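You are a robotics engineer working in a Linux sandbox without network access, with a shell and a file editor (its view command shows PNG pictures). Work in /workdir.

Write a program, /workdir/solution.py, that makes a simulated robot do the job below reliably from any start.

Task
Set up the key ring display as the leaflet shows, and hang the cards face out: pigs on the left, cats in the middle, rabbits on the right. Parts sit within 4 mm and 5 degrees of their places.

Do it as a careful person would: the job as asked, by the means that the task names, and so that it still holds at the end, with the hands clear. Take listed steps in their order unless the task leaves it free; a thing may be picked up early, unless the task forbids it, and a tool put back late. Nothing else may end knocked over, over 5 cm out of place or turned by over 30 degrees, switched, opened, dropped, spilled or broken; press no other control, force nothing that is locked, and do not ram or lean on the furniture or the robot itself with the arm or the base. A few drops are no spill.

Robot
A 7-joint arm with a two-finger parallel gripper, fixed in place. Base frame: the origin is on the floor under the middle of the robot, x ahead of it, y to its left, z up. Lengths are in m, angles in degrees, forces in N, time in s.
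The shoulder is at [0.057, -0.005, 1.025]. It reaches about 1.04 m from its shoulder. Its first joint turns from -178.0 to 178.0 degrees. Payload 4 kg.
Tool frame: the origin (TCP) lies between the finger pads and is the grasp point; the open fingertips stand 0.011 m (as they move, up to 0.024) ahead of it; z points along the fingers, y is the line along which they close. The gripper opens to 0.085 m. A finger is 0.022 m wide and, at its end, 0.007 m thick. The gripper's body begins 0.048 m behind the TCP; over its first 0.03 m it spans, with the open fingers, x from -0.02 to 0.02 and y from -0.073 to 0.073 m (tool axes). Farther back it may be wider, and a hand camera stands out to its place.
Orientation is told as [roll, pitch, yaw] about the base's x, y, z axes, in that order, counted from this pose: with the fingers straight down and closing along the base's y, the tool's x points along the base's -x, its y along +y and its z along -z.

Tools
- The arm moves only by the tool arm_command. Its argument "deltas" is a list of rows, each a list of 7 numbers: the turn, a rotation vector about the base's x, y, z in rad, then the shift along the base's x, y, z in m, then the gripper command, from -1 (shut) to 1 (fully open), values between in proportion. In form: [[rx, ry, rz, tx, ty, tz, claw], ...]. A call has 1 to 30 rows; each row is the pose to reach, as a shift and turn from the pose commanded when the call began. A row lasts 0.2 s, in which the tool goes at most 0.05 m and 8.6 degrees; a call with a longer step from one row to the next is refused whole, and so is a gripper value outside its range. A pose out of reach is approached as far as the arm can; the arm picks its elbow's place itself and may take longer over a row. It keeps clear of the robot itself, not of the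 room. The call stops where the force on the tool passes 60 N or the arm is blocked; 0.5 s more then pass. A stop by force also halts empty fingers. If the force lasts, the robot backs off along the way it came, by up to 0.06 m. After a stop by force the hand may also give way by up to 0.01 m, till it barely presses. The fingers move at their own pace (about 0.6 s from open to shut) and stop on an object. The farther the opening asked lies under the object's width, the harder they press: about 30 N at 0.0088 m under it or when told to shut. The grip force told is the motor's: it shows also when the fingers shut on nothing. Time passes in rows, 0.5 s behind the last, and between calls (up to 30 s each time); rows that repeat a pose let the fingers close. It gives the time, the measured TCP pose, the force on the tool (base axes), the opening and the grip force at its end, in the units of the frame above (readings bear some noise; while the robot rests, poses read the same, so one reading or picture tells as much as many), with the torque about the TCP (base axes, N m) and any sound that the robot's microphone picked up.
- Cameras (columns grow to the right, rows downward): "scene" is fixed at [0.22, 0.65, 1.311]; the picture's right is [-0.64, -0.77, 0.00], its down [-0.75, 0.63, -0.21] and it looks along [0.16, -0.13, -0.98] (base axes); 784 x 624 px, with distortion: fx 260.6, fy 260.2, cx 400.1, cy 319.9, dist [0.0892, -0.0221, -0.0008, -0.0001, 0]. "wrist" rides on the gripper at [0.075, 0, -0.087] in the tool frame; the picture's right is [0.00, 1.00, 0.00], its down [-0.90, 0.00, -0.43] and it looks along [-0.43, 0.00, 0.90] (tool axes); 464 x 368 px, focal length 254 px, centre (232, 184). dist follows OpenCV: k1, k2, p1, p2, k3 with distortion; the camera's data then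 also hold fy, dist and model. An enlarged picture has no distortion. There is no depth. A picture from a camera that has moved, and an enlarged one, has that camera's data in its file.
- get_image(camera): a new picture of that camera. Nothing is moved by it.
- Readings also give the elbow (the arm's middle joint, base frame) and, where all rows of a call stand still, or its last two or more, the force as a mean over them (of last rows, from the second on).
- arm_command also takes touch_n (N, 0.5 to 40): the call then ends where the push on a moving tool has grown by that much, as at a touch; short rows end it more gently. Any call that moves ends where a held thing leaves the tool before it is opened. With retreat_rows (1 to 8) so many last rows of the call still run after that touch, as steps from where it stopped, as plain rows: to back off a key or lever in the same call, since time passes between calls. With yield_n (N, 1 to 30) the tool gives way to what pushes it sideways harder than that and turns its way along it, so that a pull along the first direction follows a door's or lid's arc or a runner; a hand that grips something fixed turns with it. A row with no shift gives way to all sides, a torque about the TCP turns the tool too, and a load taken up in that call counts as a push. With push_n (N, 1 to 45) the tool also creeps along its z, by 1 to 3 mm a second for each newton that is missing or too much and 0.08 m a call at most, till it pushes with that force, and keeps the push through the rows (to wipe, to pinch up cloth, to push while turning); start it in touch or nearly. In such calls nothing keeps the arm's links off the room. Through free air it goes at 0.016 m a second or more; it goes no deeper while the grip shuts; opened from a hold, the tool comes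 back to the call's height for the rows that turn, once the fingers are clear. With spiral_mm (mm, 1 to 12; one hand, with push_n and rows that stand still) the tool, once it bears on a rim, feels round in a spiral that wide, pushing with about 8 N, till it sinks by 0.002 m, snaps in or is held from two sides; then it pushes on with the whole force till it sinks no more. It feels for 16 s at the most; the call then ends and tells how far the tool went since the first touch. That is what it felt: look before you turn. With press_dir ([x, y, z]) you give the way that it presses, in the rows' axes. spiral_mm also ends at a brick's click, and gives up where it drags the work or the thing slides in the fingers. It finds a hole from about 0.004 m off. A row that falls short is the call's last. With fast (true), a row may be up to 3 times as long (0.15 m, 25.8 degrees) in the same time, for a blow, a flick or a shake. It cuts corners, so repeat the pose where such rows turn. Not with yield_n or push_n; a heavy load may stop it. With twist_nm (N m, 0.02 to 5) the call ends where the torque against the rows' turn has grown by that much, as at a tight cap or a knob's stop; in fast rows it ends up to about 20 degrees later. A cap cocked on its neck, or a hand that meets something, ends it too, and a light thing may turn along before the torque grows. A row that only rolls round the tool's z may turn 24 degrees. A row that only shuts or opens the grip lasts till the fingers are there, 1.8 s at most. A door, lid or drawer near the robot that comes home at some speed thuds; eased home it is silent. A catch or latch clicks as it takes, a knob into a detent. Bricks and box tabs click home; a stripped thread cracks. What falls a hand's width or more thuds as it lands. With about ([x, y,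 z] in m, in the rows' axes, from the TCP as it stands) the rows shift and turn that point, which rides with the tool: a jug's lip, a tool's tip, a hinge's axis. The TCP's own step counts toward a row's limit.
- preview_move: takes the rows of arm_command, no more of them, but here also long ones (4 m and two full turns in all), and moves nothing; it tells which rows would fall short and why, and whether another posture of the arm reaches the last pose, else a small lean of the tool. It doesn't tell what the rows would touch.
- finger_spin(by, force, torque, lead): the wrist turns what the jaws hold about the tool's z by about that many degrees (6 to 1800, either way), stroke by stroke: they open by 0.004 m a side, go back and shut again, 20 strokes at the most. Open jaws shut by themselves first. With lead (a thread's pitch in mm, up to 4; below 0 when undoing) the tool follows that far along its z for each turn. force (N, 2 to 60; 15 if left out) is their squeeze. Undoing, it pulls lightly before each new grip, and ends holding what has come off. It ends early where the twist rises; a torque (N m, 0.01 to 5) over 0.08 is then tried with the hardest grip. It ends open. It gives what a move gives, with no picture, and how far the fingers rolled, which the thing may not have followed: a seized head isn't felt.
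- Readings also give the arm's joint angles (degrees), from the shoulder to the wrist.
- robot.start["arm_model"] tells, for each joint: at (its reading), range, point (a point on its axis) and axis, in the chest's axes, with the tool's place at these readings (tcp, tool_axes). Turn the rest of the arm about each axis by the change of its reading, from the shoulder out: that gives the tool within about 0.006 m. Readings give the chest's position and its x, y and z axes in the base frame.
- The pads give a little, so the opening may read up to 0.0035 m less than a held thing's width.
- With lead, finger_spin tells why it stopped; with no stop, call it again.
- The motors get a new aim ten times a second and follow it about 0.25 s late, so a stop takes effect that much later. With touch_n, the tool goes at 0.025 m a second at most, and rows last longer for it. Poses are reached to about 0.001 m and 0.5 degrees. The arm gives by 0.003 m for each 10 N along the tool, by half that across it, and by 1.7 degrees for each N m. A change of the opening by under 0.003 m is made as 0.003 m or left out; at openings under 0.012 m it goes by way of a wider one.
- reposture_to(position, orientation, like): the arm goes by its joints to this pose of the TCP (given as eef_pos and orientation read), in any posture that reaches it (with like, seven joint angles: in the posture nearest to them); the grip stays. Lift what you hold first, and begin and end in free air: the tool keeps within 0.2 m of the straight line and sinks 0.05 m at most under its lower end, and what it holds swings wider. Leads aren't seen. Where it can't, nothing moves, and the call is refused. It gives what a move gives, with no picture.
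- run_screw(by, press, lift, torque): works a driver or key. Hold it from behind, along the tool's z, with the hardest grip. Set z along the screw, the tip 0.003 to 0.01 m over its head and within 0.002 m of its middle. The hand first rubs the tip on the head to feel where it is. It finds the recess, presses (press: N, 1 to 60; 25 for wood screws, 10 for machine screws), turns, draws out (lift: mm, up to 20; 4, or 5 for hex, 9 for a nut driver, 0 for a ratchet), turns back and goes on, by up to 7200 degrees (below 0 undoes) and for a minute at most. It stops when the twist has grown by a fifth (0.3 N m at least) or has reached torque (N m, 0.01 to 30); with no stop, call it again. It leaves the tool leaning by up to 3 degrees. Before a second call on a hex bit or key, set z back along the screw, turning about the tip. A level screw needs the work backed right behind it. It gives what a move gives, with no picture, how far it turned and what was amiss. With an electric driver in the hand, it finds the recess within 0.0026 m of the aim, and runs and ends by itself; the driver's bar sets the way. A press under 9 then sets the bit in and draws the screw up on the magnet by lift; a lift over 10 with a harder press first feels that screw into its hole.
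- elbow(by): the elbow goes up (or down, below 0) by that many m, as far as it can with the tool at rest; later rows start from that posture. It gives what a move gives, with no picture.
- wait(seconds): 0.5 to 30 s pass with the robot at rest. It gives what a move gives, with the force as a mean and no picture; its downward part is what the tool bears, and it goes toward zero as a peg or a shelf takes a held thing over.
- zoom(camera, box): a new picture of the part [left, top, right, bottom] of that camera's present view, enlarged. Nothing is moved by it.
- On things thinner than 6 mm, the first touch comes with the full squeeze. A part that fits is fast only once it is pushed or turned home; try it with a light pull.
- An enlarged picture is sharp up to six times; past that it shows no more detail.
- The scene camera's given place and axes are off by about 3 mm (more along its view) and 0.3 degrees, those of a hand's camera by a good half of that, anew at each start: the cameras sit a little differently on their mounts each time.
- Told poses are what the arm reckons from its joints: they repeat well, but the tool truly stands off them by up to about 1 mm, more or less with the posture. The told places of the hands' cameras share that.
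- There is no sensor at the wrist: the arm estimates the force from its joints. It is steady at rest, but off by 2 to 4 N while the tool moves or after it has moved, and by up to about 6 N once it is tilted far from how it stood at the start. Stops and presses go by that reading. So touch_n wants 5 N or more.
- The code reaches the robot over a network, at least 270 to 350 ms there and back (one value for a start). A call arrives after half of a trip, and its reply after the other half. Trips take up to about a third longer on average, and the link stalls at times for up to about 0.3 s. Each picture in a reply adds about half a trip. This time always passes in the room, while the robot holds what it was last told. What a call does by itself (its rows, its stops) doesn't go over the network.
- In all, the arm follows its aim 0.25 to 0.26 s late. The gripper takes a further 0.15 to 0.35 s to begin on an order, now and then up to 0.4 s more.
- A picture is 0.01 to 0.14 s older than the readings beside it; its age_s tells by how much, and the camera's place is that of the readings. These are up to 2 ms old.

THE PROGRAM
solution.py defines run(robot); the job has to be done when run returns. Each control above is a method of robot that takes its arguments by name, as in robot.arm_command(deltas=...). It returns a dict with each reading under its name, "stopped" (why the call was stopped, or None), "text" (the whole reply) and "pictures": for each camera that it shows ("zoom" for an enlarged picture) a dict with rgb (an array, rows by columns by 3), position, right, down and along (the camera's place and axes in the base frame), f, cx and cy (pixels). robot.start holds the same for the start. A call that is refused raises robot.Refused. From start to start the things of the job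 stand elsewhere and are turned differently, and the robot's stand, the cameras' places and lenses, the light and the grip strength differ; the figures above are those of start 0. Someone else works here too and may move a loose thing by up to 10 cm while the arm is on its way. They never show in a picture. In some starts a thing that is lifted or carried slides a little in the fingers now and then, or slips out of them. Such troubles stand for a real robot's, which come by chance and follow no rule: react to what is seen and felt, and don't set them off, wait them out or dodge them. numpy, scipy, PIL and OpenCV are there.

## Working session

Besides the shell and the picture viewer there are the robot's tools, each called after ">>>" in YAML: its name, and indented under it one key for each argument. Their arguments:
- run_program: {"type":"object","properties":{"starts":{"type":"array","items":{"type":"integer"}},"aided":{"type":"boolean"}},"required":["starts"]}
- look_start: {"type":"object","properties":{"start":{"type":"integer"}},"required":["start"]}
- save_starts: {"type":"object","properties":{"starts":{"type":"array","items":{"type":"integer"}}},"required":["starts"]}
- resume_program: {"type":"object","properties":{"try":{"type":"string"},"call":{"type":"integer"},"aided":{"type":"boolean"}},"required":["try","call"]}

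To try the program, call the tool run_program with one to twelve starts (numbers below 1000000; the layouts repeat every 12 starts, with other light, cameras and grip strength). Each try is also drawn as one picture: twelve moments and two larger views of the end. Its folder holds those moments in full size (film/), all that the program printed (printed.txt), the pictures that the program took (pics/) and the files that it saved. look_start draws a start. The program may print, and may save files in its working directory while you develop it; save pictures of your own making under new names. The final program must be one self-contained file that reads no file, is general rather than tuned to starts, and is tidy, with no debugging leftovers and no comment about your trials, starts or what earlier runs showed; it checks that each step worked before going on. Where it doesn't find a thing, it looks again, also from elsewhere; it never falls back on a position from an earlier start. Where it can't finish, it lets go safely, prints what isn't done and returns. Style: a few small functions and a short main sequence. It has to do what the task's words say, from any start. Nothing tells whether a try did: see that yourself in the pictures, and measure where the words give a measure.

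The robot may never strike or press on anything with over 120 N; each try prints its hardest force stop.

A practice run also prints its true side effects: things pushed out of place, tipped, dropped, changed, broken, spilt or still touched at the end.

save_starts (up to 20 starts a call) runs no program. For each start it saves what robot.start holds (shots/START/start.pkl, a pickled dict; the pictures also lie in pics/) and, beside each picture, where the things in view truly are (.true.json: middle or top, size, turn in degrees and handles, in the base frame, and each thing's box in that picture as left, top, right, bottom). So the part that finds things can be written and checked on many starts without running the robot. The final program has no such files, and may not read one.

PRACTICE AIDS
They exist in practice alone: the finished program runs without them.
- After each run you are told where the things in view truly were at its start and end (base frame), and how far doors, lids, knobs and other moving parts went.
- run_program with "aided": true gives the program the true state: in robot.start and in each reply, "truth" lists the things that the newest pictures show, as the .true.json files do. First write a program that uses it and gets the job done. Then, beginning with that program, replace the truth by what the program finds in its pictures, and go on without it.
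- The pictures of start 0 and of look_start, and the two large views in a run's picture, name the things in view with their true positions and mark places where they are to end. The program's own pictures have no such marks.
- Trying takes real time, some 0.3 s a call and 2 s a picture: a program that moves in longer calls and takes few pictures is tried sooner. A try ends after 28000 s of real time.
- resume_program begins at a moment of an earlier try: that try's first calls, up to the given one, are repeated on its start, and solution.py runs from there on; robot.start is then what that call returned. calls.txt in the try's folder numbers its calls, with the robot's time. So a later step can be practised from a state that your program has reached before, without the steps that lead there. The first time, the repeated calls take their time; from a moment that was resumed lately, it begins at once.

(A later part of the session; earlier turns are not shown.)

```bash
cd /workdir; cat src/f_vision.py src/g_bench.py
```

```text
# ---------------------------------------------------------------- seeing

# Ranges of hue (degrees), saturation and lightness, on log scales in which the bench top is the reference.
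ANY = (-999, 999)
COLOURS = {
    "pink": [(-18, 45), (0.17, 2), ANY], "yellow": [(-110, -68), (0.42, 3), (-1.2, 2)],
    "blue": [(115, 170), (0.17, 2), ANY], "green": [(-185, -135), (0.15, 2), ANY],
    "white": [ANY, (-1, 0.15), (-0.25, 2)], "grey": [ANY, (-1, 0.24), (-1.2, 2)], "dark": [ANY, ANY, (-5, -0.45)],
    "red wood": [(-50.5, -25), (0.17, 0.7), ANY], "dark wood": [(-57, -10), (0.35, 2), (-5, -0.3)],
    "pale wood": [(-100, -56), (0.14, 0.55), (-0.6, 2)], "bright wood": [(-100, -56), (0.14, 0.45), (0.24, 2)]}
SOFTNESS = (3, 0.04, 0.1)
WHITE_FROM_BENCH = np.array([-0.19, 0.28, 0], np.float32)


def tones(rgb):
    """Red and blue against green, and lightness, on log scales."""
    logs = np.log(cv2.GaussianBlur(np.float32(rgb), (0, 0), 0.8) + 6)
    return cv2.transform(logs, np.float32([[1, -1, 0], [0, -1, 1], [0.5, 0.5, 0]]))


class View:
    """A picture without distortion, its camera, what is known to stand in it, and maps of its edges and colours."""

    def __init__(self, rgb, camera, f, centre, white):
        self.rgb, self.camera, self.f, self.centre = cv2.GaussianBlur(np.float32(rgb), (0, 0), 0.7), camera, f, centre
        self.eye, self.size = origin(camera), np.array(rgb.shape[1::-1])
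        red, blue, light = cv2.split(tones(rgb) - white)
        self.features, self.maps = (np.degrees(np.arctan2(blue, red)), np.hypot(red, blue), light), {}
        self.depth = np.zeros(light.shape, np.float32)
        self.screen(NO_BOXES)

    def pixels(self, points):
        local = (points - self.eye) @ self.camera[:3, :3]
        return local[..., :2] / np.maximum(local[..., 2:], 0.02) * self.f + self.centre

    def rays(self, pixels):
        return np.append((pixels - self.centre) / self.f, np.ones((len(pixels), 1)), 1) @ self.camera[:3, :3].T

    def screen(self, boxes, afresh=True):
        """Take what lies behind these boxes as out of sight."""
        if afresh:
            self.depth[4:-4, 4:-4] = np.inf
        for body, corners in zip(boxes, self.pixels(apply(boxes, CORNERS))):
            (left, top), (right, bottom) = np.clip([corners.min(0), corners.max(0) + 1], 0, self.size).astype(int)
            part = self.depth[top:bottom, left:right]
            rays = self.rays(np.mgrid[top:bottom, left:right][::-1].reshape(2, -1).T)
            np.minimum(part, entering(self.eye, rays, body[None]).reshape(part.shape) + 2 * MM, part)

    def spend(self, colour, boxes):
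        """Take this colour within the outlines of these boxes as accounted for."""
        spent = np.zeros(self.depth.shape, np.uint8)
        for corners in self.pixels(apply(boxes, CORNERS)):
            cv2.fillConvexPoly(spent, cv2.convexHull(np.int32(corners.round())), 1)
        self.map(colour)[cv2.dilate(spent, np.ones((5, 5))) > 0] = -0.2
        self.maps = {key: found for key, found in self.maps.items() if key[0] != colour or not key[1]}

    def edge_map(self):
        """Edge strength from 0 to 1, as a complex number at twice the angle across the edge."""
        level = cv2.blur(self.rgb.mean(2), (7, 7))[..., None] + 40
        gx, gy = (cv2.Sobel(self.rgb, -1, *order, scale=0.125) / level for order in ((1, 0), (0, 1)))
        doubled = ((gx + 1j * gy) ** 2).sum(2)
        return doubled / (np.abs(doubled) + 0.05 ** 2)

    def colour_map(self, colour):
        """From 1, where the colour is, down to -0.6."""
        inside = [np.minimum(feature - low, high - feature) / soft
                  for feature, (low, high), soft in zip(self.features, COLOURS[colour], SOFTNESS)]
        return np.clip(np.min(inside, 0), -0.6, 1)

    def map(self, name, blur=0):
        if (name, blur) not in self.maps and blur:
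            sharp = self.map(name)
            planes = sharp.view(np.float32).reshape(*sharp.shape, -1)
            self.maps[name, blur] = cv2.GaussianBlur(planes, (0, 0), blur).view(sharp.dtype).reshape(sharp.shape)
        elif (name, blur) not in self.maps:
            self.maps[name, blur] = self.edge_map() if name == "edges" else self.colour_map(name)
        return self.maps[name, blur]

    def project(self, poses, points):
        """For the same points at many poses: pixels as complex numbers, their indices, and which are in sight."""
        cameras = np.float32((inv(self.camera) @ poses)[:, :3].transpose(1, 0, 2).reshape(-1, 4))
        x, y, z = (cameras @ np.float32(np.append(points, np.ones((len(points), 1)), 1).T)).reshape(3, len(poses), -1)
        scale = np.float32(self.f) / np.maximum(z, 0.02)
        u, v = x * scale + np.float32(self.centre[0]), y * scale + np.float32(self.centre[1])
        column, row = (np.clip(w + 0.5, 0, int(size) - 1).astype(np.intp) for w, size in zip((u, v), self.size))
        index = row * self.size[0] + column
        return u + 1j * v, index, (z > 0) & (z < self.depth.take(index))

    def sees(self, shape, T, points):
        """Which of these points of a shape at T are in sight."""
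        return self.project(T[None], points)[2][0] & ~hidden(self.eye, apply(T, points), T @ shape.screens)


def showing(shape, eyes):
    """Which edges face each of these eyes, which are given in the shape's own axes."""
    left, right = (eyes @ shape.edges[:, k].T > (shape.edges[:, 0] * shape.edges[:, k]).sum(1) for k in (2, 3))
    return np.where(shape.rounded, left != right, left | right)


def match(shape, poses, views, vague):
    """How well colours and edges of the shape agree with the views at each pose, for poses vague by so many m."""
    score = np.zeros(len(poses))
    area, radius = norm(shape.spots[:, 1], axis=1).sum(), norm(shape.edges[:, 0], axis=1).max()
    outline = norm(shape.edges[:, 1], axis=1) @ np.where(shape.rounded, 0.12, 1)
    for view in views:
        local = apply(inv(view.camera), origin(poses))
        bounds = np.stack([-view.centre, view.size - view.centre]) / view.f * local[:, None, 2:]
        near = (np.abs(local[:, :2] - bounds.mean(1)) < np.ptp(bounds, axis=1) / 2 + 1.3 * radius).all(1)
        if not near.any():
            continue
        T = poses[near]
        eyes = ((view.eye - origin(T))[:, None] @ T[:, :3, :3])[:, 0]
        distance = norm(eyes, axis=1)
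        blur = 2 ** int(np.clip(np.round(np.log2(vague * view.f / np.median(distance))), 0, 4))
        _, index, seen = view.project(T, shape.spots[:, 0])
        seen = seen * np.maximum(eyes @ shape.spots[:, 1].T - (shape.spots[:, 0] * shape.spots[:, 1]).sum(1), 0)
        for colour in sorted(set(shape.colours)):
            these = shape.colours == colour
            found = (view.map(colour.lstrip("-"), blur // 2).take(index[:, these]) * seen[:, these]).sum(1)
            score[near] += found / distance / area * (-3 if colour[0] == "-" else 3)
        shown = showing(shape, eyes)
        rows = np.flatnonzero(shown.any(0))
        middles, index, seen = view.project(T, shape.edges[rows, 0])
        along = view.project(T, shape.edges[rows, 0] + shape.edges[rows, 1] / 10)[0] - middles
        found = -(view.map("edges", blur).take(index) * along.conj() ** 2).real / (np.abs(along) + 1e-6)
        score[near] += (found * (seen & shown[:, rows])).sum(1) * distance / view.f * 25 * blur ** 0.6 / outline
    return score


def climb(shape, starts, views, spread, axes=np.eye(3), rounds=8, crowd=56):
    """From each start, the best matching pose within about spread (a step), by the cross-entropy method."""
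    best, root = np.zeros((len(starts), 1, 6)), np.tile(np.eye(6), (len(starts), 1, 1))
    middle = best
    for vague in np.geomspace(max(spread[3:].max() / 2, 0.7 * MM), 0.5 * MM, rounds):
        steps = np.concatenate([best, middle + rng.normal(size=(len(starts), crowd, 6)) @ root], 1)
        poses = nudged(starts[:, None], steps * spread, axes)
        score = match(shape, poses.reshape(-1, 4, 4), views, vague).reshape(len(starts), -1) - 0.004 * (steps ** 2).sum(2)
        elite = np.take_along_axis(steps, np.argsort(-score)[:, :crowd // 7, None], 1)
        away, best, middle = elite - middle, elite[:, :1], elite.mean(1, keepdims=True)
        scatter = 0.75 * np.swapaxes(away, 1, 2) @ away / away.shape[1] + 0.2 * np.swapaxes(root, 1, 2) @ root
        root = np.swapaxes(np.linalg.cholesky(scatter), 1, 2)
    return nudged(starts, best[:, 0] * spread, axes), score.max(1)


def edge_misses(shape, T, view, reach):
    """For the edges in sight: middles, directions across them in the picture, how far off the picture's nearest
    edge within reach (m) is, in pixels and in reaches, how strong that edge is, and their lengths in pixels."""
    shown = showing(shape, apply(inv(T), view.eye[None]))[0] & view.sees(shape, T, shape.edges[:, 0])
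    middles, extents = apply(T, shape.edges[shown, 0]), shape.edges[shown, 1] @ T[:3, :3].T
    pixels = view.pixels(middles)
    along = (view.pixels(middles + extents / 10) - pixels) * 10
    across, reach = unit(along[:, ::-1] * [1, -1]), max(reach * view.f / norm(view.eye - origin(T)), 1.2)
    if not shown.any():
        return middles, across, *np.zeros((4, 0))
    offsets = np.arange(-np.ceil(1.5 * reach) - 1, np.ceil(1.5 * reach) + 1.1, 0.5)
    grid = np.float32(pixels[:, None] + across[:, None] * offsets[:, None])
    profile = sum(cv2.remap(view.rgb, grid + np.float32(k * unit(along)[:, None]), None, cv2.INTER_LINEAR,
                            borderMode=cv2.BORDER_REPLICATE) for k in (-1.5, 0, 1.5)) / 3
    slope = norm(profile[:, 2:] - profile[:, :-2], axis=2)
    strength = 1 - 1 / (1 + (slope / (profile[:, 1:-1].mean(2) + 40) / 0.03) ** 2)
    before, here, after = slope[:, :-2], slope[:, 1:-1], slope[:, 2:]
    peaks = (here >= before) * (here > after) * strength[:, 1:-1]
    pick = np.arange(len(peaks)), (peaks * here ** 0.5 * np.exp(-(offsets[2:-2] / reach) ** 2)).argmax(1)
    fine = 0.25 * (after - before)[pick] / np.maximum((2 * here - before - after)[pick], 1e-6)
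    off = offsets[2:-2][pick[1]] + np.clip(fine, -0.5, 0.5)
    return middles, across, off, off / reach, peaks[pick], norm(along, axis=1)


def refine(shape, T, prior, views, spread, axes=np.eye(3)):
    """T moved onto the edges in the views, and held near prior as far as spread says."""
    for reach in np.array([1.5, 1, 0.7, 0.5, 0.4, 0.4]) * MM:
        from_prior = (step_between(prior, T).reshape(2, 3) @ axes).ravel()
        rows, misses = [np.diag(1 / spread)], [-from_prior / spread]
        for view in views:
            middles, across, off, share, strength, length = edge_misses(shape, T, view, reach)
            moved = apply(nudged(T, np.eye(6) * 1e-5, axes) @ inv(T), middles)
            slopes = ((view.pixels(moved) - view.pixels(middles)) * across).sum(2).T / 1e-5
            weight = np.sqrt(strength * np.minimum(length / 30, 1) / (1 + (share / 0.4) ** 2)) / 0.7
            rows.append(slopes * weight[:, None])
            misses.append(off * weight)
        T = nudged(T, np.linalg.lstsq(np.concatenate(rows), np.concatenate(misses), rcond=None)[0], axes)
    return T


def agreement(kind, T, views):
    """The shares of the edges and of the colour in sight that the views bear out, and how much is in sight."""
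    shape, edges, colours = kind.shape, np.array([0, 1e-6]), np.array([0, 1e-10])
    middles, areas = np.swapaxes(shape.spots[shape.colours == kind.colour], 0, 1)
    for view in views:
        _, _, _, share, strength, length = edge_misses(shape, T, view, 0.6 * MM)
        edges += length @ (strength * np.exp(-share ** 2)), length.sum()
        seen = np.maximum((unit(apply(inv(T), view.eye[None]) - middles) * areas).sum(1), 0) * view.sees(shape, T, middles)
        colours += seen @ (view.map(kind.colour).take(view.project(T[None], middles)[1][0]) > 0), seen.sum()
    return np.array([edges[0] / edges[1], colours[0] / colours[1], colours[1] / norm(areas, axis=1).sum()])


def leeway(tilt, yaw, across, up):
    """A spread: degrees about the level axes and the upright one, mm along them."""
    return np.concatenate([np.radians([tilt, tilt, yaw]), np.array([across, across, up]) * MM])


def fit(kind, starts, views, spread, axes=np.eye(3), least=None):
    """The pose near one of the starts that matches the views best, or None if they don't bear it out."""
    starts = np.reshape(starts, (-1, 4, 4))
    found, score = climb(kind.shape, starts, views, spread, axes)
    found = np.array([refine(kind.shape, found[k], starts[k], views, spread, axes) for k in np.argsort(-score)[:4]])
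    best = found[match(kind.shape, found, views, 0.5 * MM).argmax()]
    shares = agreement(kind, best, views)
    FITLOG(kind, starts[0], best, views, shares, (shares > (least or kind.least)).all(), axes)
    return best if (shares > (least or kind.least)).all() else None


# ---------------------------------------------------------------- finding things on the bench

WORK_AREA = box(1070, (-215, 340), 2000)


def lowest(shape, poses):
    """The height of the lowest corner at each pose."""
    return apply(poses[..., None, :, :] @ shape.boxes, CORNERS)[..., 2].min((-1, -2))


def within(region, points):
    return (np.abs(apply(inv(region), points)) < 1).all(-1)


def all_boxes(things, part="boxes"):
    return np.concatenate([NO_BOXES] + [getattr(thing, part) for thing in things])


def best_few(poses, scores, count):
    """The best poses that differ from each other."""
    poses, kept = poses[np.argsort(-scores)], []
    while len(poses) and len(kept) < count:
        kept.append(poses[0])
        distance, angle = apart(poses, poses[0])
        poses = poses[(distance > 0.015) | (angle > 25)]
    return np.array(kept)


def patches(view, colour, join, wanted, count=800):
    """Rays through the patches of a colour, most of them near a patch's middle; gaps of join pixels are closed."""
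    mask = cv2.morphologyEx(np.uint8(view.map(colour, 2) > 0.1), cv2.MORPH_CLOSE, np.ones((join, join)))
    _, labels, stats, middles = cv2.connectedComponentsWithStats(mask)
    rows, columns = np.nonzero(labels)
    pixels, labels = np.stack([columns, rows], 1), labels[rows, columns]
    chance = wanted(view.rays(pixels)) / np.sqrt(stats[labels, cv2.CC_STAT_AREA])
    if not chance.any():
        return np.zeros((0, 3))
    drawn = rng.choice(len(pixels), count, p=chance / chance.sum())
    middles = middles[labels[drawn]]
    return view.rays(middles + (pixels[drawn] - middles) * rng.uniform(0, 1, (count, 1)) ** 2)


class Bench:
    """What is known of the bench: the frame of the kit's board, and the things on and around it."""

    def __init__(self, frame):
        self.frame, self.things, self.placed = frame, [], {}

    def all(self, kind):
        return [thing for thing in self.things if thing.kind is kind]

    def one(self, kind):
        if not self.all(kind):
            raise Trouble(f"the {kind.shape.name} is not to be seen")
        return self.all(kind)[0]

    def boxes(self, *without, part="boxes"):
        return all_boxes([thing for thing in self.things if thing not in without], part)

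    def ground(self):
        return self.frame @ [BOARD, TABLE]

    def obstacles(self, *without):
        return np.concatenate([self.ground(), self.boxes(*without)])

    def homes(self, kind):
        """The poses in which a kind of part is packed."""
        if kind in LAID_OUT:
            return self.frame @ LAID_OUT[kind]
        holder, poses, _ = SLOTS[kind]
        return self.one(holder).pose @ poses @ (at(y=-3.3) @ turn(X, 6) if kind in CARDS else EYE)

    def level(self, points):
        """The height of the board or the table under these points."""
        return self.frame[2, 3] - np.where(within(self.frame @ BOARD @ pose(np.diag([1, 1, 999])), points), 0, 9 * MM)

    def holds(self, points):
        """Which points are on the part of the bench where things may lie."""
        return within(self.frame @ WORK_AREA, points) & ~within(self.one(LEAFLET).pose @ box(440, (0, 400), 1000), points)

    def guesses(self, kind, view):
        """Poses in which a thing would lie where the view shows its colour."""
        def reach(rays, height):
            return view.eye + rays * ((height - view.eye[2]) / rays[:, 2])[:, None]

        rays = np.concatenate([patches(view, kind.colour, join, lambda rays: self.holds(reach(rays, self.frame[2, 3])))
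                               for join in (7, 55)])
        poses = turn(Z, rng.uniform(0, 360, len(rays))) @ rng.choice(kind.lies, len(rays))
        if kind in CARDS and len(poses):
            poses = pose(spin(rng.normal(size=(len(rays), 3)) * 0.15)) @ poses
        poses[:, :3, 3] = reach(rays, self.level(reach(rays, self.frame[2, 3])) - lowest(kind.shape, poses))
        return poses

    def search(self, kind, views):
        """Look all over the views for one more thing of a kind."""
        poses = self.homes(kind) if kind is LEAFLET else np.concatenate([self.guesses(kind, view) for view in views])
        if not len(poses):
            return None
        tilt = 12 if kind in CARDS else 2 if kind is FINIAL else 0.7
        poses = best_few(poses, match(kind.shape, poses, views, 4 * MM), 10)
        poses = best_few(*climb(kind.shape, poses, views, leeway(tilt, 10, 10, 4)), 8 // len(kind.alike) if kind in CARDS else 1)
        return fit(kind, products(poses, kind.alike), views, leeway(tilt / 2, 3, 3, 2))

    def add(self, thing, views):
        self.things.append(thing)
        for view in views:
            view.screen(thing.screens, afresh=False)
            for colour in {thing.kind.colour, "white"} if thing.kind in CARDS else {thing.kind.colour}:
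                view.spend(colour, thing.boxes)

    def find(self, kind, starts, views, spread):
        """Add a thing of this kind at each of the starts where the views show one."""
        for start in starts[np.argsort(-match(kind.shape, starts, views, 2 * MM))]:
            if len(self.all(kind)) < kind.count and agreement(kind, start, views)[1] > 0.5 * kind.least[1]:
                found = fit(kind, [start] * 2, views, spread)
                if found is not None:
                    self.add(Thing(kind, found), views)
```

```bash
cd /workdir; cat src/h_camera.py src/i_plan.py
```

```text
# ---------------------------------------------------------------- the cameras

def camera_of(picture):
    return facing(picture["along"], picture["right"], picture["position"])


def white_of(images):
    """The tones of white, from pictures that mostly show the wooden bench."""
    samples = np.concatenate([tones(rgb)[::4, ::4].reshape(-1, 3) for rgb in images])
    return np.median(samples, 0) + WHITE_FROM_BENCH


def view_of(picture, white, mount=EYE):
    centre = np.array([picture["cx"], picture["cy"]]) - 0.5
    return View(picture["rgb"], camera_of(picture) @ mount, picture["f"], centre, white)


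def board_frame(picture):
    """The frame of the kit's board, from its three pale holders in a picture of the scene camera."""
    lens = np.array([[picture["f"], 0, picture["cx"]], [0, picture.get("fy", picture["f"]), picture["cy"]], [0, 0, 1]])
    rgb = cv2.undistort(picture["rgb"], lens, np.array(picture.get("dist", np.zeros(5))))
    middle = rgb[len(rgb) // 4:-len(rgb) // 4, rgb.shape[1] // 3:-rgb.shape[1] // 3]
    view = view_of(dict(picture, rgb=rgb), white_of([middle]))
    holders = Kind(joined(*[(kind.shape, T) for kind, T in PACKING.items()]), "bright wood", 1, [EYE])
    rays = patches(view, holders.colour, 15, lambda rays: rays[:, 2] < 0, 20000)
    tops = view.eye + rays * ((BENCH_HEIGHT + 0.02 - view.eye[2]) / rays[:, 2:]) - 0.02 * Z
    poses = shift(tops) @ turn(Z, rng.uniform(0, 360, len(rays))) @ inv(rng.choice(list(PACKING.values()), len(rays)))
    away = origin(poses) - SHOULDER
    poses = poses[((unit(away) * poses[:, :3, 1]).sum(1) > 0.7) & (norm(away, axis=1) < 0.9)][:3000]
    if len(poses):
        poses = best_few(poses, match(holders.shape, poses, [view], 0.015), 8)
        found = fit(holders, poses, [view], leeway(0.1, 4, 20, 6), least=(0.25, 0.25, 0.05))
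        if found is not None:
            return facing(Z, found[:3, 0], origin(found))
    raise Trouble("the kit is not to be seen")


def pads():
    """The grey strips on the sides of the open fingers, in the tool frame."""
    shape, tip = Shape("pads", 1.5), fingertip(OPEN) / MM - 3.3
    for s in (-1, 1):
        for y in (44 * s, 49.1 * s):
            shape.line([(11, y, tip - 32), (11, y, tip - 2)], X)
        shape.line([(11, 42.5 * s, tip), (11, 48.6 * s, tip)], X, weight=3)
        shape.face(np.array([11, 46.5 * s, tip - 16]) * MM, Y * 2 * MM, Z * 15 * MM, "grey")
    return Kind(shape, "grey", 1, [])


class HandCamera:
    """The wrist camera: its told place on the tool, the error of its mount, and its white."""

    def __init__(self, arm):
        picture = arm.robot.start["pictures"]["wrist"]
        self.arm, self.lens, self.mount, self.white = arm, inv(arm.tool) @ camera_of(picture), EYE, None
        self.f, self.centre = picture["f"], np.array([picture["cx"], picture["cy"]])
        self.size = np.array(picture["rgb"].shape[1::-1])

    def pixels(self, tool, points):
        local = apply(inv(tool @ self.lens @ self.mount), points)
        return local[:, :2] / np.maximum(local[:, 2:], 0.01) * self.f + self.centre

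    def zoom(self, corner, size):
        frame = [int(value) for value in (*corner, *(corner + size))]
        return self.arm.robot.zoom(camera="wrist", box=frame)["pictures"]["zoom"]

    def view(self, picture, screens):
        view = view_of(picture, self.white, self.mount)
        view.screen(np.concatenate([screens, self.arm.tool @ hand_boxes(self.arm.width)[:7]]))
        return view

    def close_up(self, points, screens):
        """An enlarged view of these points."""
        pixels = np.clip(self.pixels(self.arm.tool, points), 0, self.size)
        share = np.clip(((np.ptp(pixels, axis=0) + 24) / self.size).max(), 1 / 6, 1)
        size = np.round(self.size * share)
        corner = np.clip((pixels.min(0) + pixels.max(0) - size) // 2, 0, self.size - size)
        return self.view(self.zoom(corner, size), screens)

    def wide_picture(self):
        """The picture at twice its sharpness, put together from four enlarged ones."""
        (width, height), half = self.size, self.size // 2
        corners = [np.array([u, v]) for u in (0, half[0]) for v in (0, height // 3)]
        tiles = [self.zoom(corner, half) for corner in corners]
        total = np.zeros((height + height // 3 * 2, 2 * width, 4), np.float32)
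        ramp = np.minimum(np.arange(height) + 1, height - np.arange(height))[:, None, None]
        for (u, v), tile in zip(corners, tiles):
            total[2 * v:2 * v + height, 2 * u:2 * u + width] += np.dstack([tile["rgb"], np.ones((height, width))]) * ramp
        return dict(tiles[0], rgb=total[..., :3] / total[..., 3:])

    def calibrate(self):
        """Find the error of the mount from where the open fingers show."""
        tool, strips, size = self.arm.tool, pads(), self.size // 4
        middles = self.pixels(tool, apply(tool, np.array([[0.011, y, -0.008] for y in (-0.046, 0.046)])))
        views = [view_of(self.zoom(middle - size / 2, size), self.white) for middle in middles.round()]
        found = fit(strips, [tool] * 4, views, leeway(0.01, 0.01, 3, 3))
        if found is None:
            raise Trouble("the fingers don't show in the hand's camera")
        self.mount = shift(-origin(inv(tool) @ found) @ self.lens[:3, :3])

    def aimed(self, target, way, distance, across):
        """The tool pose from which the camera looks along way at a target, with across to the picture's right."""
        return facing(way, across, target - distance * unit(way)) @ inv(self.lens)

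    def share_seen(self, tool, points, normals, screens, carried):
        """How much of a surface, given by points and normals, the camera would see from this tool pose."""
        eye, pixels = origin(tool @ self.lens), self.pixels(tool, points)
        seen = (np.abs(pixels - self.size / 2) < self.size / 2 - 8).all(1)
        seen &= ~hidden(eye, points, np.concatenate([screens, tool @ carried]))
        return (seen * np.clip(2 * (unit(eye - points) * normals).sum(1), 0, 1)).mean()


# ---------------------------------------------------------------- places

@dataclass(eq=False)
class Place:
    """A pose for a part: the way out of it, how deep the part is in, and the mouths (holder, point) it goes into."""
    kind: Kind
    pose: np.ndarray
    out: np.ndarray = field(default_factory=Z.copy)
    depth: float = 0.0
    mouths: list = field(default_factory=list)

    def way(self, *gaps):
        """Poses of the part when it is out of the mouth by these gaps."""
        return shift((self.depth + np.array(gaps))[:, None] * self.out) @ self.pose

    def turned_like(self, T):
        """Of the poses that are the same as this one, the nearest to T."""
        poses = self.pose @ self.kind.same
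        return poses[apart(poses, T)[1].argmin()]

    def has(self, thing, distance=5 * MM, angle=9):
        off = apart(self.turned_like(thing.pose), thing.pose)
        return thing.kind is self.kind and off[0] < distance and off[1] < angle + (7.5 if len(self.kind.same) > 1 else 0)


def leaflet_steps():
    """The parts' places on the plinth in the leaflet's order; a mouth names the step that set its holder."""
    steps = [Place(PLINTH, EYE)]
    posts = [Place(POST, at(s * 110, 12.5, 102) @ turn(Z, 90 + 90 * s), Z, 24 * MM, [(steps[0], (s * 110, 12.5, 15))])
             for s in (-1, 1)]
    grooves = [(post, (s * 103, 12.5, 213)) for s, post in zip((-1, 1), posts)]
    panels = [Place(PANEL, at(0, 12.5, foot + 42), Z, (213 - foot) * MM, grooves) for foot in (15, 99)]
    steps += [*posts, *panels, Place(HEADER, at(0, 12.5, 209), Z, 30 * MM, grooves)]
    steps += [Place(FINIAL, at(s * 114.5, 12.5, 225.8), Z, 8.2 * MM, [(post, (s * 114.5, 12.5, 213))])
              for s, post in zip((-1, 1), posts)]
    for panel, height in zip(panels, (85, 169)):
        holes = at(np.array(COLUMNS), 5, height) @ turn(X, 78)
        pegs = [Place(PEG, hole @ at(z=13), hole[:3, 2], 12 * MM, [(panel, origin(hole) / MM)]) for hole in holes]
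        steps += pegs + [Place(kind, shift(origin(hole @ at(z=18.7))) @ turn(X, 4.3) @ at(z=-26.3), peg.out, 20.5 * MM,
                               [(peg, origin(hole @ at(z=38)) / MM)]) for kind, peg, hole in zip(CARDS, pegs, holes)]
    return steps


STEPS = leaflet_steps()


def on_plinth(bench, step):
    """A step's place as the plinth now stands, moved to where its holders' mouths have been seen."""
    base = bench.one(PLINTH).pose
    base = facing(Z, base[:3, 0], origin(base))
    place = Place(step.kind, base @ step.pose, base[:3, :3] @ step.out, step.depth)
    if step.mouths:
        holders = [bench.placed.get(earlier) for earlier, _ in step.mouths]
        if None in holders:
            return place
        drawn = np.array([point for _, point in step.mouths]) * MM
        place.mouths = [(holder, apply(inv(earlier.pose), point[None])[0])
                        for holder, (earlier, _), point in zip(holders, step.mouths, drawn)]
        seen, drawn = np.array([origin(holder.pose @ shift(point)) for holder, point in place.mouths]), apply(base, drawn)
        twist = turn(Z, heading(seen[-1] - seen[0]) - heading(drawn[-1] - drawn[0]))
        place.pose = shift(seen.mean(0)) @ twist @ shift(-drawn.mean(0)) @ place.pose
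    return place


def slots(bench, kind):
    """The places for a kind of part in its holder."""
    if kind not in SLOTS:
        return []
    holder, poses, depth = bench.one(SLOTS[kind][0]), *SLOTS[kind][1:]
    top = origin(holder.kind.shape.boxes[0])[2] * 2
    return [Place(kind, holder.pose @ T, Z, depth * MM, [(holder, origin(T) * [1, 1, 0] + top * Z)]) for T in poses]


def place_of(bench, thing):
    """Where a thing is, and how it comes out of there."""
    for place in [on_plinth(bench, step) for step in STEPS[1:] if step.kind is thing.kind] + slots(bench, thing.kind):
        sunk = (origin(thing.pose) - origin(place.pose)) @ place.out
        if -0.01 < sunk < place.depth and any(Place(thing.kind, shift(sunk * place.out) @ place.pose @ T).has(thing, 0.008, 15)
                                              for T in thing.kind.alike):
            upright = thing.pose[:3, 2] * np.sign(thing.pose[2, 2])
            return Place(thing.kind, thing.pose, upright if place.out[2] > 0.9 else place.out, place.depth - sunk, place.mouths)
    return Place(thing.kind, thing.pose)


def rests(bench, thing, shunned=NO_BOXES):
    """Free places where a thing can be put down for a while: in its holder, or on the board."""
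    kind, others = thing.kind, np.concatenate([bench.boxes(thing), shunned])
    places = [place for place in slots(bench, kind)
              if clearance(place.pose @ kind.shape.boxes[None],
                           np.concatenate([bench.boxes(thing, place.mouths[0][0]), shunned]))[0] > 4 * MM]
    spots = bench.frame @ products(at(x=np.arange(-400, 401, 25)), at(y=np.arange(-130, 131, 26)))
    for lie in products(turn(Z, np.arange(0.0, 360, 90 if len(kind.same) == 1 else 360)), RESTING[kind]):
        poses = spots @ shift(-Z * lowest(kind.shape, lie)) @ lie
        poses = poses[within(bench.frame @ box(870, 320, 2000), apply(poses @ kind.shape.boxes[0], CORNERS)).all(1)]
        room = clearance(poses[:, None] @ kind.shape.boxes, others, 0.06)
        worth = room - 0.1 * np.abs(norm((origin(poses) - SHOULDER)[:, :2], axis=1) - 0.5)
        places += [Place(kind, poses[k]) for k in np.argsort(-worth)[:1] if room[k] > 0.012]
    return places


# ---------------------------------------------------------------- grips

PLAY = 7 * MM
REGRIP = 1.0


@dataclass(eq=False)
class Grip:
    """A tool pose in a part's axes, the part's width between the fingers, and how poor a hold that is."""
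    pose: np.ndarray
    width: float
    flaw: float


def grips(kind, width, closing, pinches, bite, flaw=0.0, lever=0.0, step=15, past=None):
    """Grips across a part from all round the closing axis, with the fingertips bite mm past each pinch point, or
    with their leading corner past mm behind the part's xz plane. A pinch far off the middle is poorer by lever."""
    across = facing(np.roll(closing, 1), np.roll(closing, 2)) @ HALF_TURNS[[0] if len(kind.same) > 1 else [0, 3]]
    found = []
    for pinch, way in itertools.product(pinches, products(turn(closing, np.arange(0.0, 360, step)), across)):
        T = at(*pinch) @ way @ shift(Z * (bite * MM - fingertip(width * MM)))
        if past is not None:
            T = at(y=np.sign(way[1, 2] + 1e-6) * (past - 11 * abs(way[1, 0]))) @ T
        found.append(T)
    room = clearance(np.array(found)[:, None] @ hand_boxes(width * MM)[4:], kind.shape.boxes)
    return [Grip(T, width * MM, flaw + lever * norm(origin(T @ shift(Z * 0.012)))) for T, free in zip(found, room) if free > 0]


def along(axis, values, base=(0, 0, 0)):
    return [np.array(base) + axis * value for value in values]


def card_grips(kind):
    return (grips(kind, 46, X, along(Z, (-22, -8, 6, 20)), 0, 0.8, 5, past=1.4)
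            + grips(kind, 46, X, along(Z, (-22, -8, 6, 20)), 0, 0.3, 5, past=4.5)
            + grips(kind, 46, X, along(Z, (-20, -5, 10, 22)), 0, 0.0, 5, past=8)
            + grips(kind, 76, Z, along(X, (-8, 8)), 0, 2.0, past=1.4) + grips(kind, 76, Z, along(X, (-8, 8)), 0, 1.5, past=5)
            + grips(kind, 2.3, Y, along(X, (-12, 0, 12), 28 * Z), 4, 1.0, step=30))


GRIPS = {
    POST: grips(POST, 30, Y, along(Z, (0, 25, 50, 75, 95)), 8, 0, 12) + grips(POST, 30, X, along(Z, (0, 50, 95)), 8, 1, 12),
    PANEL: grips(PANEL, 15, Y, along(X, range(-60, 61, 15), 28 * Z), 6, 0, 12, step=10),
    HEADER: (grips(HEADER, 15, Y, [(x, 0, z) for x in range(-75, 76, 25) for z in (-12, 12)], 6, 0, 12)
             + grips(HEADER, 52, Z, along(X, range(-90, 91, 30)), 0, 0.5, 12, past=6)),
    FINIAL: grips(FINIAL, 21.2, Y, [(0, 0, 0)], 6) + grips(FINIAL, 21.2, Y, [(0, 0, 3)], 6.5, 0.4),
    PEG: grips(PEG, 8, Y, along(Z, (0, 14)), 5) + grips(PEG, 8, Y, along(Z, [18]), 1, 0.5),
    **{kind: card_grips(kind) for kind in CARDS}}
RESTING = {POST: [turn(Y, -90), EYE], PANEL: [EYE], HEADER: [EYE, turn(Y, 90), turn(Y, -90)], FINIAL: [EYE], PEG: NO_BOXES,
           **{kind: FLAT for kind in CARDS}}


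def hand_way(place, tools):
    """For tool poses at a place: those with the empty hand drawn back, and those with the part lifted out."""
    back = tools[:, None] @ at(z=np.array([0, -12, -35, -70]))
    return back, place.way(0.01, 0.04) @ inv(place.pose) @ tools[:, None]


def grip_costs(bench, camera, thing, place, choices, placing):
    """For each grip: the cost of using it at a place (inf: not possible) and the tool pose that does it best.
    A board may be taken with a lean of the hand, which it follows as the fingers close."""
    leans = np.array([0.0, -8, 8] if place.kind in (PANEL, HEADER) and not placing else [0.0])
    leaning = at(z=10) @ turn(X, leans) @ at(z=-10)
    tools = np.concatenate([products(place.pose, place.kind.same, grip.pose, leaning) for grip in choices])
    widths, cost = np.repeat([[grip.width, grip.flaw / 2] for grip in choices], len(tools) // len(choices), 0).T
    cost += np.resize(0.12 * np.abs(leans), len(cost))
    wrists = origin(tools) - HAND * tools[:, :3, 2]
    cost[(norm(wrists - SHOULDER, axis=1) > 0.731) | (tools[:, 2, 2] > 0.1)] = np.inf
    ground, others = np.concatenate([bench.ground(), STAND]), bench.boxes(thing)
    for width in np.unique(widths):
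        these = np.flatnonzero((widths == width) & np.isfinite(cost))
        back, lifted = hand_way(place, tools[these])
        for poses, opening, boxes, least in ((back[:, :1], width, ground, -1.2 * MM), (back, width + PLAY, others, 0.8 * MM),
                                             (lifted, width, others, 2 * MM), (back[:, :1], width + PLAY, ground, -1.2 * MM)):
            left = np.isfinite(cost[these])
            bodies = poses[left][:, :, None] @ hand_boxes(opening)
            room = clearance(bodies.reshape(-1, poses.shape[1] * bodies.shape[2], 4, 4), boxes, 6 * MM)
            cost[these[left]] += np.where(room < least, np.inf, (6 * MM - room) * (30 if boxes is ground else 150))
    these = np.flatnonzero(np.isfinite(cost))
    if len(these):
        joints, effort = efforts(np.concatenate([way[:, ::-1][:, [0, -1]] for way in hand_way(place, tools[these])], 1))
        arm_room = clearance(arm_boxes(joints[np.arange(len(these)), effort.argmin(1)]), np.concatenate([ground, others]))
        cost[these] += effort.min(1) + np.where(arm_room < 0.012, np.inf, 0)
    if placing and place.mouths:
        for k in np.flatnonzero(np.isfinite(cost)):
            cost[k] += blindness(camera, place, tools[k], widths[k])
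    cost, tools = cost.reshape(len(choices), -1), tools.reshape(len(choices), -1, 4, 4)
    return cost.min(1), tools[np.arange(len(choices)), cost.argmin(1)]


def blindness(camera, place, tool, width):
    """How poorly the camera will see the mouths of a place, and the end of the part that goes in."""
    mouths = np.array([origin(holder.pose @ shift(point)) for holder, point in place.mouths])
    lifted = place.way(0.015)[0] @ inv(place.pose) @ tool
    eye, ends = origin(lifted @ camera.lens), mouths + 0.015 * place.out
    slant = np.degrees(np.arccos(unit(eye - mouths) @ place.out))
    outside = (np.abs(camera.pixels(lifted, mouths) - camera.size / 2) > camera.size / 2 - 15).any(1)
    covered = hidden(eye, ends, lifted @ hand_boxes(width)[:7])
    return (2 * outside + covered + 0.04 * np.maximum(np.abs(slant - 45) - 15, 0)).mean()


def stages(bench, camera, thing, goals, between):
    """The cost of going on from each place (the goals first), and of going on with each grip."""
    costs = np.array([grip_costs(bench, camera, thing, place, GRIPS[thing.kind], True)[0] for place in goals + between])
    further = np.array([0.0] * len(goals) + [np.inf] * len(between))
    for _ in range(3):
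        onward = (costs + further[:, None]).min(0)
        further[len(goals):] = REGRIP + (costs[len(goals):] + onward).min(1, initial=np.inf)
    return further, (costs + further[:, None]).min(0)
```

```bash
cd /workdir; cat dev/lib.py dev/sub.py dev/e.py tmp/s.py tmp/p.py dev/data.py
```

```text
import sys,glob,json,pickle,time
sys.path.insert(0,'/workdir/dev')
for f in sorted(glob.glob('/workdir/src/*.py')): exec(compile(open(f).read(),f,'exec'))
np.set_printoptions(linewidth=200,suppress=True,precision=2)
def fileview(f,white=np.float32([-0.02,-0.01,4.9]),corr=EYE):
    j=json.load(open(f[:-4]+'.json')); return picview(dict(j,rgb=cv2.imread(f)[...,::-1]),white,corr)
def picview(j,white=np.float32([-0.02,-0.01,4.9]),corr=EYE):
    C=facing(j['along'],j['right'],j['position'])@corr
    v=View(j['rgb'],C,j['f'],np.array([j['cx'],j['cy']])-0.5,white); v.raw=j['rgb']; return v
def draw(v,items,k=1,screens=NO_BOXES):
    im=cv2.resize(np.ascontiguousarray(np.uint8(getattr(v,'raw',v.rgb))[...,::-1]),None,fx=k,fy=k,interpolation=cv2.INTER_CUBIC)
    for s,T in items:
        m=apply(T,s.edges[:,0]); e=s.edges[:,1]@T[:3,:3].T; e=unit(e)*np.minimum(norm(e,axis=1),0.008)[:,None]
        ok=showing(s,apply(inv(T),v.eye[None]))[0]&~hidden(v.eye,m,np.concatenate([screens,T@s.screens]))
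        for a,b in zip((v.pixels(m-e/4)[ok]+0.5)*k-0.5,(v.pixels(m+e/4)[ok]+0.5)*k-0.5):
            if abs(a).max()<5000: cv2.line(im,tuple(np.int32(a*16)),tuple(np.int32(b*16)),(255,0,0) if 'blue' not in s.name else (0,0,255),1,cv2.LINE_AA,4)
    return im
def rect(v,T,xr,yr,n=460):
    """plane z=0 of T, mm ranges, with ticks"""
    s=max(xr[1]-xr[0],yr[1]-yr[0])/n
    x,y=np.meshgrid(xr[0]+s*np.arange(n),yr[1]-s*np.arange(n))
    p=v.pixels(apply(T,np.stack([x,y,0*x],-1).reshape(-1,3)*MM)).reshape(n,n,2)
    im=cv2.remap(np.ascontiguousarray(v.raw[...,::-1]),np.float32(p),None,cv2.INTER_CUBIC)
    g=[t for t in (2,5,10,20,50) if t/s>=36][0]
    for t in np.arange(-400,400,g):
        u=int(round((t-xr[0])/s)); w=int(round((yr[1]-t)/s))
        if 0<=u<n: im[::3,u]=(255,0,0); cv2.putText(im,str(t),(u+1,10),0,0.35,(255,255,0),1)
        if 0<=w<n: im[w,::3]=(255,0,0); cv2.putText(im,str(t),(1,w-1),0,0.35,(255,255,0),1)
    return im
def mont(I,cols,out='/workdir/tmp/a.png'):
    h=max(i.shape[0] for i in I); w=max(i.shape[1] for i in I)
    I=[cv2.copyMakeBorder(i,0,h-i.shape[0]+2,0,w-i.shape[1]+2,0) for i in I]
    while len(I)%cols: I.append(np.zeros_like(I[0]))
    cv2.imwrite(out,np.vstack([np.hstack(I[i:i+cols]) for i in range(0,len(I),cols)]))
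from data import load,stitch
def toolof(r): return pose(Rotation.from_euler("xyz", r["orientation"], degrees=True).as_matrix()@FLIP,r['eef_pos'])
def pads_(width,a=1.5,b=6.6,c=3.3):
    s=Shape('pads',1.5); w=width/2/MM; tip=fingertip(width)/MM-c
    for g in (-1,1):
        s.line([(11,g*(w+a),tip-32),(11,g*(w+a),tip-2)],X).line([(11,g*w,tip),(11,g*(w+b-0.5),tip)],X,weight=3).line([(11,g*(w+b),tip-2),(11,g*(w+b),tip-32)],X)
        s.face(np.array([11,g*(w+4),tip-16])*MM,Y*2*MM,Z*15*MM,'grey')
    return s
def calib(o,**k):
    tl=[t for ts,r in o['survey'] for t in ts[::2]]; white=np.float32(np.median(np.concatenate([tones(t['rgb'])[::4,::4].reshape(-1,3) for t in tl]),0)+WHITE_FROM_BENCH)
    ts,r=o['fing'][0]; T=toolof(r); V=[picview(t,white) for t in ts]; s=pads_(r['width'],**k); sp=leeway(0.01,0.01,3,3)
    P=climb(s,np.array([T]*3),V,sp); P=P[0][P[1].argmax()]; P=refine(s,P,T,V,sp)
    return white,shift(-origin(inv(T)@P)@LENS[:3,:3])
LOGS=[]
LENS = facing([-0.43, 0, 0.903], Y, [0.075, 0, -0.087])
def FITLOG(kind,start,best,views,shares,ok,axes): LOG(kind.shape.name,shares,ok)
KINDS={q.shape.name:q for q in [LEAFLET,PLINTH,HEADER,*CARDS,FINIAL,PANEL,POST,PEG,*PACKING]}
def benchof(k):
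    th,F=pickle.load(open(f'/workdir/tmp/bench{k}.pkl','rb')); B=Bench(F); B.things=[Thing(KINDS[n],P) for n,P in th]; return B
def LOG(*a): LOGS.append(a)
def stitched(tiles,white,corr):
    im=np.float32(tiles[0]['rgb']); W=np.zeros((608,928,3),np.float32); N=np.zeros((608,928,1),np.float32)
    ramp=np.minimum(np.minimum(np.arange(368)+1,368-np.arange(368)),120)[:,None,None]
    for t in tiles:
        u=int(round(464-t['cx'])); v=int(round(368-t['cy'])); W[v:v+368,u:u+464]+=t['rgb']*ramp; N[v:v+368,u:u+464]+=ramp
    return picview(dict(tiles[0],rgb=W/N),white,corr)
def survey_views(o):
    white,corr=calib(o); V=[]
    for tiles,r in o['survey']:
        v=stitched(tiles,white,corr); v.screen(toolof(r)@hand_boxes(0.085)[:7]); V.append(v)
    return V
def sub(f,a,b,n=1):
    f='/workdir/'+f if '/' in f else __import__('glob').glob(f'/workdir/src/{f}_*.py')[0]
    s=open(f).read(); assert a in s,(f,a); open(f,'w').write(s.replace(a,b,n))
def cut(f,a,b,new):
    f='/workdir/'+f if '/' in f else __import__('glob').glob(f'/workdir/src/{f}_*.py')[0]
    s=open(f).read(); i=s.index(a); j=s.index(b,i) if b else len(s); open(f,'w').write(s[:i]+new+s[j:])
import pickle,traceback,time
def run(robot):
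  try:
    arm=Arm(robot); T=robot.start['truth']
    L=open('log.txt','w')
    def hd(a): return turn(Z,a)[:3,0]
    def down(az,t): return turn(Z,az)@turn(Y,-t)@turn(X,180)
    P=[t for t in T if t['name']=='peg panel']; yaw=P[0]['yaw']; A,B=hd(yaw),hd(yaw+90)
    far=max((np.array(t['centre']) for t in P),key=lambda c:c@B)
    O=far+0.2956*A-0.1285*B; O[2]=0.749
    F=shift(O)@turn(Z,yaw)
    obst=np.array([F@box(2000,(-230,600),(-200,5)),F@box(900,400,(0,85)),F@box((120,700),(200,400),(0,330))])
    def go(T):
        t=time.time(); arm.travel(T,obst); print(np.round(arm.joints),np.round(apart(arm.tool,T),4),np.round(apart(arm.tool,links(arm.joints)[2]),4),arm.reply['t'],round(time.time()-t,1),file=L,flush=True)
    out={'O':O,'yaw':yaw,'truth':T,'survey':[],'cal':[],'fing':[]}
    def Zm(box): return robot.zoom(camera='wrist',box=box)['pictures']['zoom']
    for s in (0.38,0.08,-0.25):
        R=down(yaw+90,30); go(shift(O+A*s-B*0.11+Z*0.48-R[:3,:3]@origin(LENS))@R)
        out['survey'].append(([Zm([u,v,u+232,v+184]) for u in (0,232) for v in (0,120)],arm.reply))
    c=O+0.29*A-0.089*B+Z*0.02
    for az,t in ((0,25),(90,10),(-90,10)):
        R=down(yaw+90+az,t)
        try: go(shift(c-origin(R@LENS@shift(Z*0.3)))@R); out['cal'].append((Zm([116,92,348,276]),arm.reply))
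        except Trouble as e: print(e,az,t,file=L)
    go(shift(c+Z*0.12)@down(yaw+90,20))
    for w in (0.085,0.046,0.02):
        arm.fingers(w); d=w/2/0.125*254
        out['fing'].append(([Zm([u-58,199,u+58,291]) for u in (int(232-d-8),int(232+d+8))],arm.reply))
    out['scene']=robot.start['pictures']['scene']
    pickle.dump(out,open('out.pkl','wb'))
  except Exception as e: print(traceback.format_exc()[-600:])
exec(open('dev/lib.py').read())
I=[]
for k in map(int,sys.argv[1:]):
    o=load(k); V=survey_views(o); t0=time.time()
    pegs=np.mean([t['centre'] for t in o['truth'] if 'wooden peg' in t['name']],0)
    F=shift(pegs-Z*0.031)@turn(Z,o['yaw'])@at(27.5)@inv(PACKING[PEG_BLOCK])
    B=Bench(F); LOGS.clear()
    for kind,T in PACKING.items():
        B.find(kind,(F@T)[None],V,leeway(0.1,1,4,2))
    for kind in [HEADER,PANEL,POST,PEG,*CARDS,FINIAL]:
        B.find(kind,B.homes(kind),V,leeway(2 if kind in CARDS else 1,1,2,1))
    LOG('   time',round(time.time()-t0,1))
    for kind in [LEAFLET,PLINTH,HEADER,*CARDS,FINIAL,PANEL,POST,PEG]:
        t=time.time()
        for i in range(kind.count+1):
            if len(B.all(kind))<kind.count:
                P=B.search(kind,V)
                if P is not None: B.add(Thing(kind,P),V)
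        LOG('   time',round(time.time()-t,1))
    print('==',k,round(time.time()-t0,1),[(kd.shape.name,len(B.all(kd))) for kd in [LEAFLET,PLINTH,*CARDS,HEADER,PANEL,POST,FINIAL,PEG] if len(B.all(kd))<kd.count])
    print(' | '.join(' '.join(map(str,l)) for l in LOGS if len(sys.argv)<3 or (l[0][0]!=' ' and ((not l[2] and l[1][0]>0.4) or l[2] and l[1][0]<0.55 or (l[1][1]<0.6 and 'card' in l[0])))))
    pickle.dump(([(t.kind.shape.name,t.pose) for t in B.things],F),open(f'tmp/bench{k}.pkl','wb'))
    I+=[draw(V[i],[(t.kind.shape,t.pose) for t in B.things],1,B.boxes(part='screens'))[:500,a:b] for i,a,b in ((2,250,800),(0,0,600))]
    cv2.imwrite(f'tmp/sv{k}.png',np.hstack(I[-2:]))
cv2.imwrite('tmp/a.png',np.vstack([np.hstack(I[i:i+2]) for i in range(0,len(I),2)]))
import time; t=time.time()
exec(open('dev/lib.py').read())
if len(sys.argv)<3: print('load',time.time()-t,{k.shape.name:len(g) for k,g in GRIPS.items()})
cam=HandCamera.__new__(HandCamera); cam.lens=LENS; cam.mount=EYE; cam.f=254; cam.centre=np.array([232,184]); cam.size=np.array([464,368])
import os; b=float(os.environ.get('B',545))
def show(g): return '%.0f@%s z%s x%s'%(g.width/MM,(origin(g.pose@shift(Z*fingertip(g.width)))/MM).round().astype(int),g.pose[:3,2].round(1),g.pose[:3,0].round(1))
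for k in map(int,sys.argv[1:]):
    B=benchof(k); P=B.one(PLINTH); sh=apply(inv(B.frame),SHOULDER[None])[0]/MM; P.pose=B.frame@at(0,sh[1]+b,15); B.placed[STEPS[0]]=P
    for th in B.things:
        if th is not P and th.kind in GRIPS and clearance(th.boxes[None],P.boxes)[0]<0.012: th.pose=rests(B,th,P.pose@box(330,400,100)[None])[0].pose
    print(sh[:2].round(),end=' '); out=[]; t0=time.time()
    for st in STEPS[1:]:
        t=time.time(); goal=on_plinth(B,st); G=GRIPS[st.kind]; best=None
        for between in (0,1):
            for th in [q for q in B.all(st.kind) if q not in B.placed.values()][:2]:
                R=rests(B,th) if between else []
                fur,on=stages(B,cam,th,[goal],R); c,_=grip_costs(B,cam,th,place_of(B,th),G,False); j=(c+on).argmin()
                if best is None or (c+on)[j]<best[0]: best=((c+on)[j],th,j,c[j],between,np.isfinite(c).sum(),np.isfinite(on).sum())
            if best[0]<5: break
        tot,th,j,c,between,n1,n2=best
        if len(sys.argv)<3: print(st.kind.shape.name,round(tot,1),round(c,1),'via'*between,n1,n2,show(G[j]),round(time.time()-t,1))
        else: out.append('%s%.1f%s'%(st.kind.shape.name[:2],tot,'v'*between+('(%d,%d)'%(n1,n2) if tot>99 else '')))
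        th.pose=goal.pose; B.placed[st]=th
    print(k,*out,round(time.time()-t0))
import pickle,numpy as np
def load(k): return pickle.load(open('/workdir/runs/'+('013_start10' if k==10 else f'014_start{120+k}')+'/out.pkl','rb'))
def stitch(tiles):
    im=np.zeros((608,928,3),np.uint8)
    for t in tiles:
        u=int(round(464-t['cx'])); v=int(round(368-t['cy'])); im[v:v+368,u:u+464]=t['rgb']
    return im
```

View /workdir/tmp/sv1.png

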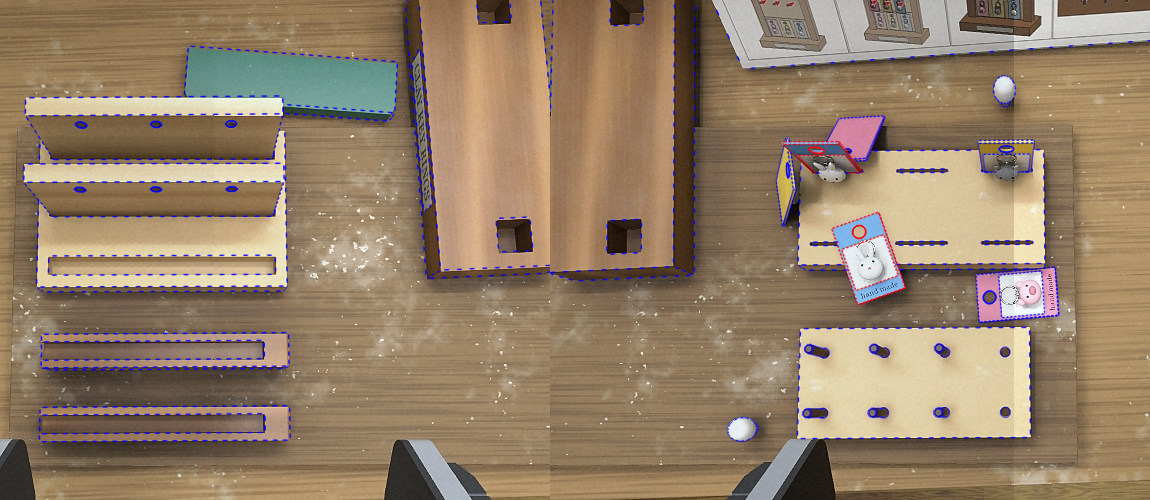

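```bash
cd /workdir; export OMP_NUM_THREADS=1 OPENBLAS_NUM_THREADS=1; python tmp/p.py 2; ls runs runs/015_start2/pics | head -80
```

```text
load 0.6882975101470947 {'post': 188, 'panel': 162, 'header': 416, 'finial': 48, 'peg': 66, 'pink card': 752, 'yellow card': 752, 'blue card': 752}
[ 175. -499.] post 2.7 0.3  28 50 30@[-8  0 25] z[-1.  0. -0.] x[ 0.  0. -1.] 0.1
post 3.2 0.1 via 32 144 30@[-8  0  0] z[-1.  0. -0.] x[-0.  0.  1.] 0.3
panel 1.6 0.4  58 22 15@[-17   0  22] z[-0.3  0.  -0.9] x[-0.9  0.   0.3] 0.2
panel 1.6 0.5  60 91 15@[27  0 23] z[-0.5  0.  -0.9] x[-0.9  0.   0.5] 0.1
header 1.2 0.2  38 60 15@[-2  0  6] z[-0.3  0.  -1. ] x[-1.   0.   0.3] 0.1
finial 0.8 0.0  18 12 21@[ 2  0 -6] z[ 0.3  0.  -1. ] x[-1.   0.  -0.3] 0.3
finial 0.5 0.2  17 22 21@[ 2  0 -3] z[ 0.3  0.  -1. ] x[-1.   0.  -0.3] 0.2
peg 0.3 0.0  32 25 8@[ 3  0 10] z[ 0.5  0.  -0.9] x[-0.9  0.  -0.5] 1.4
peg 0.3 0.0  32 26 8@[ 3  0 10] z[ 0.5  0.  -0.9] x[-0.9  0.  -0.5] 1.3
peg 0.4 0.0  30 25 8@[ 3  0 10] z[ 0.5  0.  -0.9] x[-0.9  0.  -0.5] 1.2
pink card 1.0 0.3  86 59 46@[ 0  0 22] z[ 0.   0.7 -0.7] x[0.  0.7 0.7] 0.4
yellow card 2.2 0.5  90 25 46@[ 0 -5 20] z[ 0.   0.5 -0.9] x[0.  0.9 0.5] 0.3
blue card 2.2 0.7  97 9 46@[ 0 -8  6] z[ 0.   0.5 -0.9] x[0.  0.9 0.5] 0.3
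peg 0.3 0.1  32 32 8@[ 4  0 10] z[ 0.7  0.  -0.7] x[-0.7  0.  -0.7] 1.5
peg 0.2 0.1  30 32 8@[ 4  0 10] z[ 0.7  0.  -0.7] x[-0.7  0.  -0.7] 1.3
peg 0.2 0.1  30 28 8@[ 4  0 10] z[ 0.7  0.  -0.7] x[-0.7  0.  -0.7] 0.6
pink card 0.9 0.1  106 62 46@[ 0 -3 22] z[ 0. -0. -1.] x[ 0. -1.  0.] 0.2
yellow card 5.0 0.9 via 22 479 46@[ 0 -1 20] z[0.  1.  0.3] x[ 0.   0.3 -1. ] 1.9
blue card 4.8 0.8 via 76 479 46@[ 0 -2 22] z[ 0.  -0.9 -0.5] x[ 0.   0.5 -0.9] 2.5
2 14
runs:
002_start1
003_start2
004_start0
004_start8
005_start2
006_start2
007_start4
008_start2
009_start0
009_start1
009_start10
009_start11
009_start2
009_start3
009_start4
009_start5
009_start6
009_start7
009_start8
009_start9
010_start10
011_start10
012_start10
013_start10
014_start120
014_start121
014_start122
014_start123
014_start124
014_start125
014_start126
014_start127
014_start128
014_start129
014_start131
015_start2
016_start2
017_start2

runs/015_start2/pics:
000_scene.json
000_scene.png
000_wrist.json
000_wrist.png
003_zoom.json
003_zoom.png
004_wrist.json
004_wrist.png
008_zoom.json
008_zoom.png
009_wrist.json
009_wrist.png
012_zoom.json
012_zoom.png
013_wrist.json
013_wrist.png
017_zoom.json
017_zoom.png
018_wrist.json
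018_wrist.png
022_zoom.json
022_zoom.png
023_wrist.json
023_wrist.png
028_zoom.json
028_zoom.png
029_wrist.json
029_wrist.png
034_zoom.json
034_zoom.png
035_wrist.json
035_wrist.png
038_zoom.json
038_zoom.png
039_wrist.json
039_wrist.png
043_zoom.json
043_zoom.png
044_wrist.json
```

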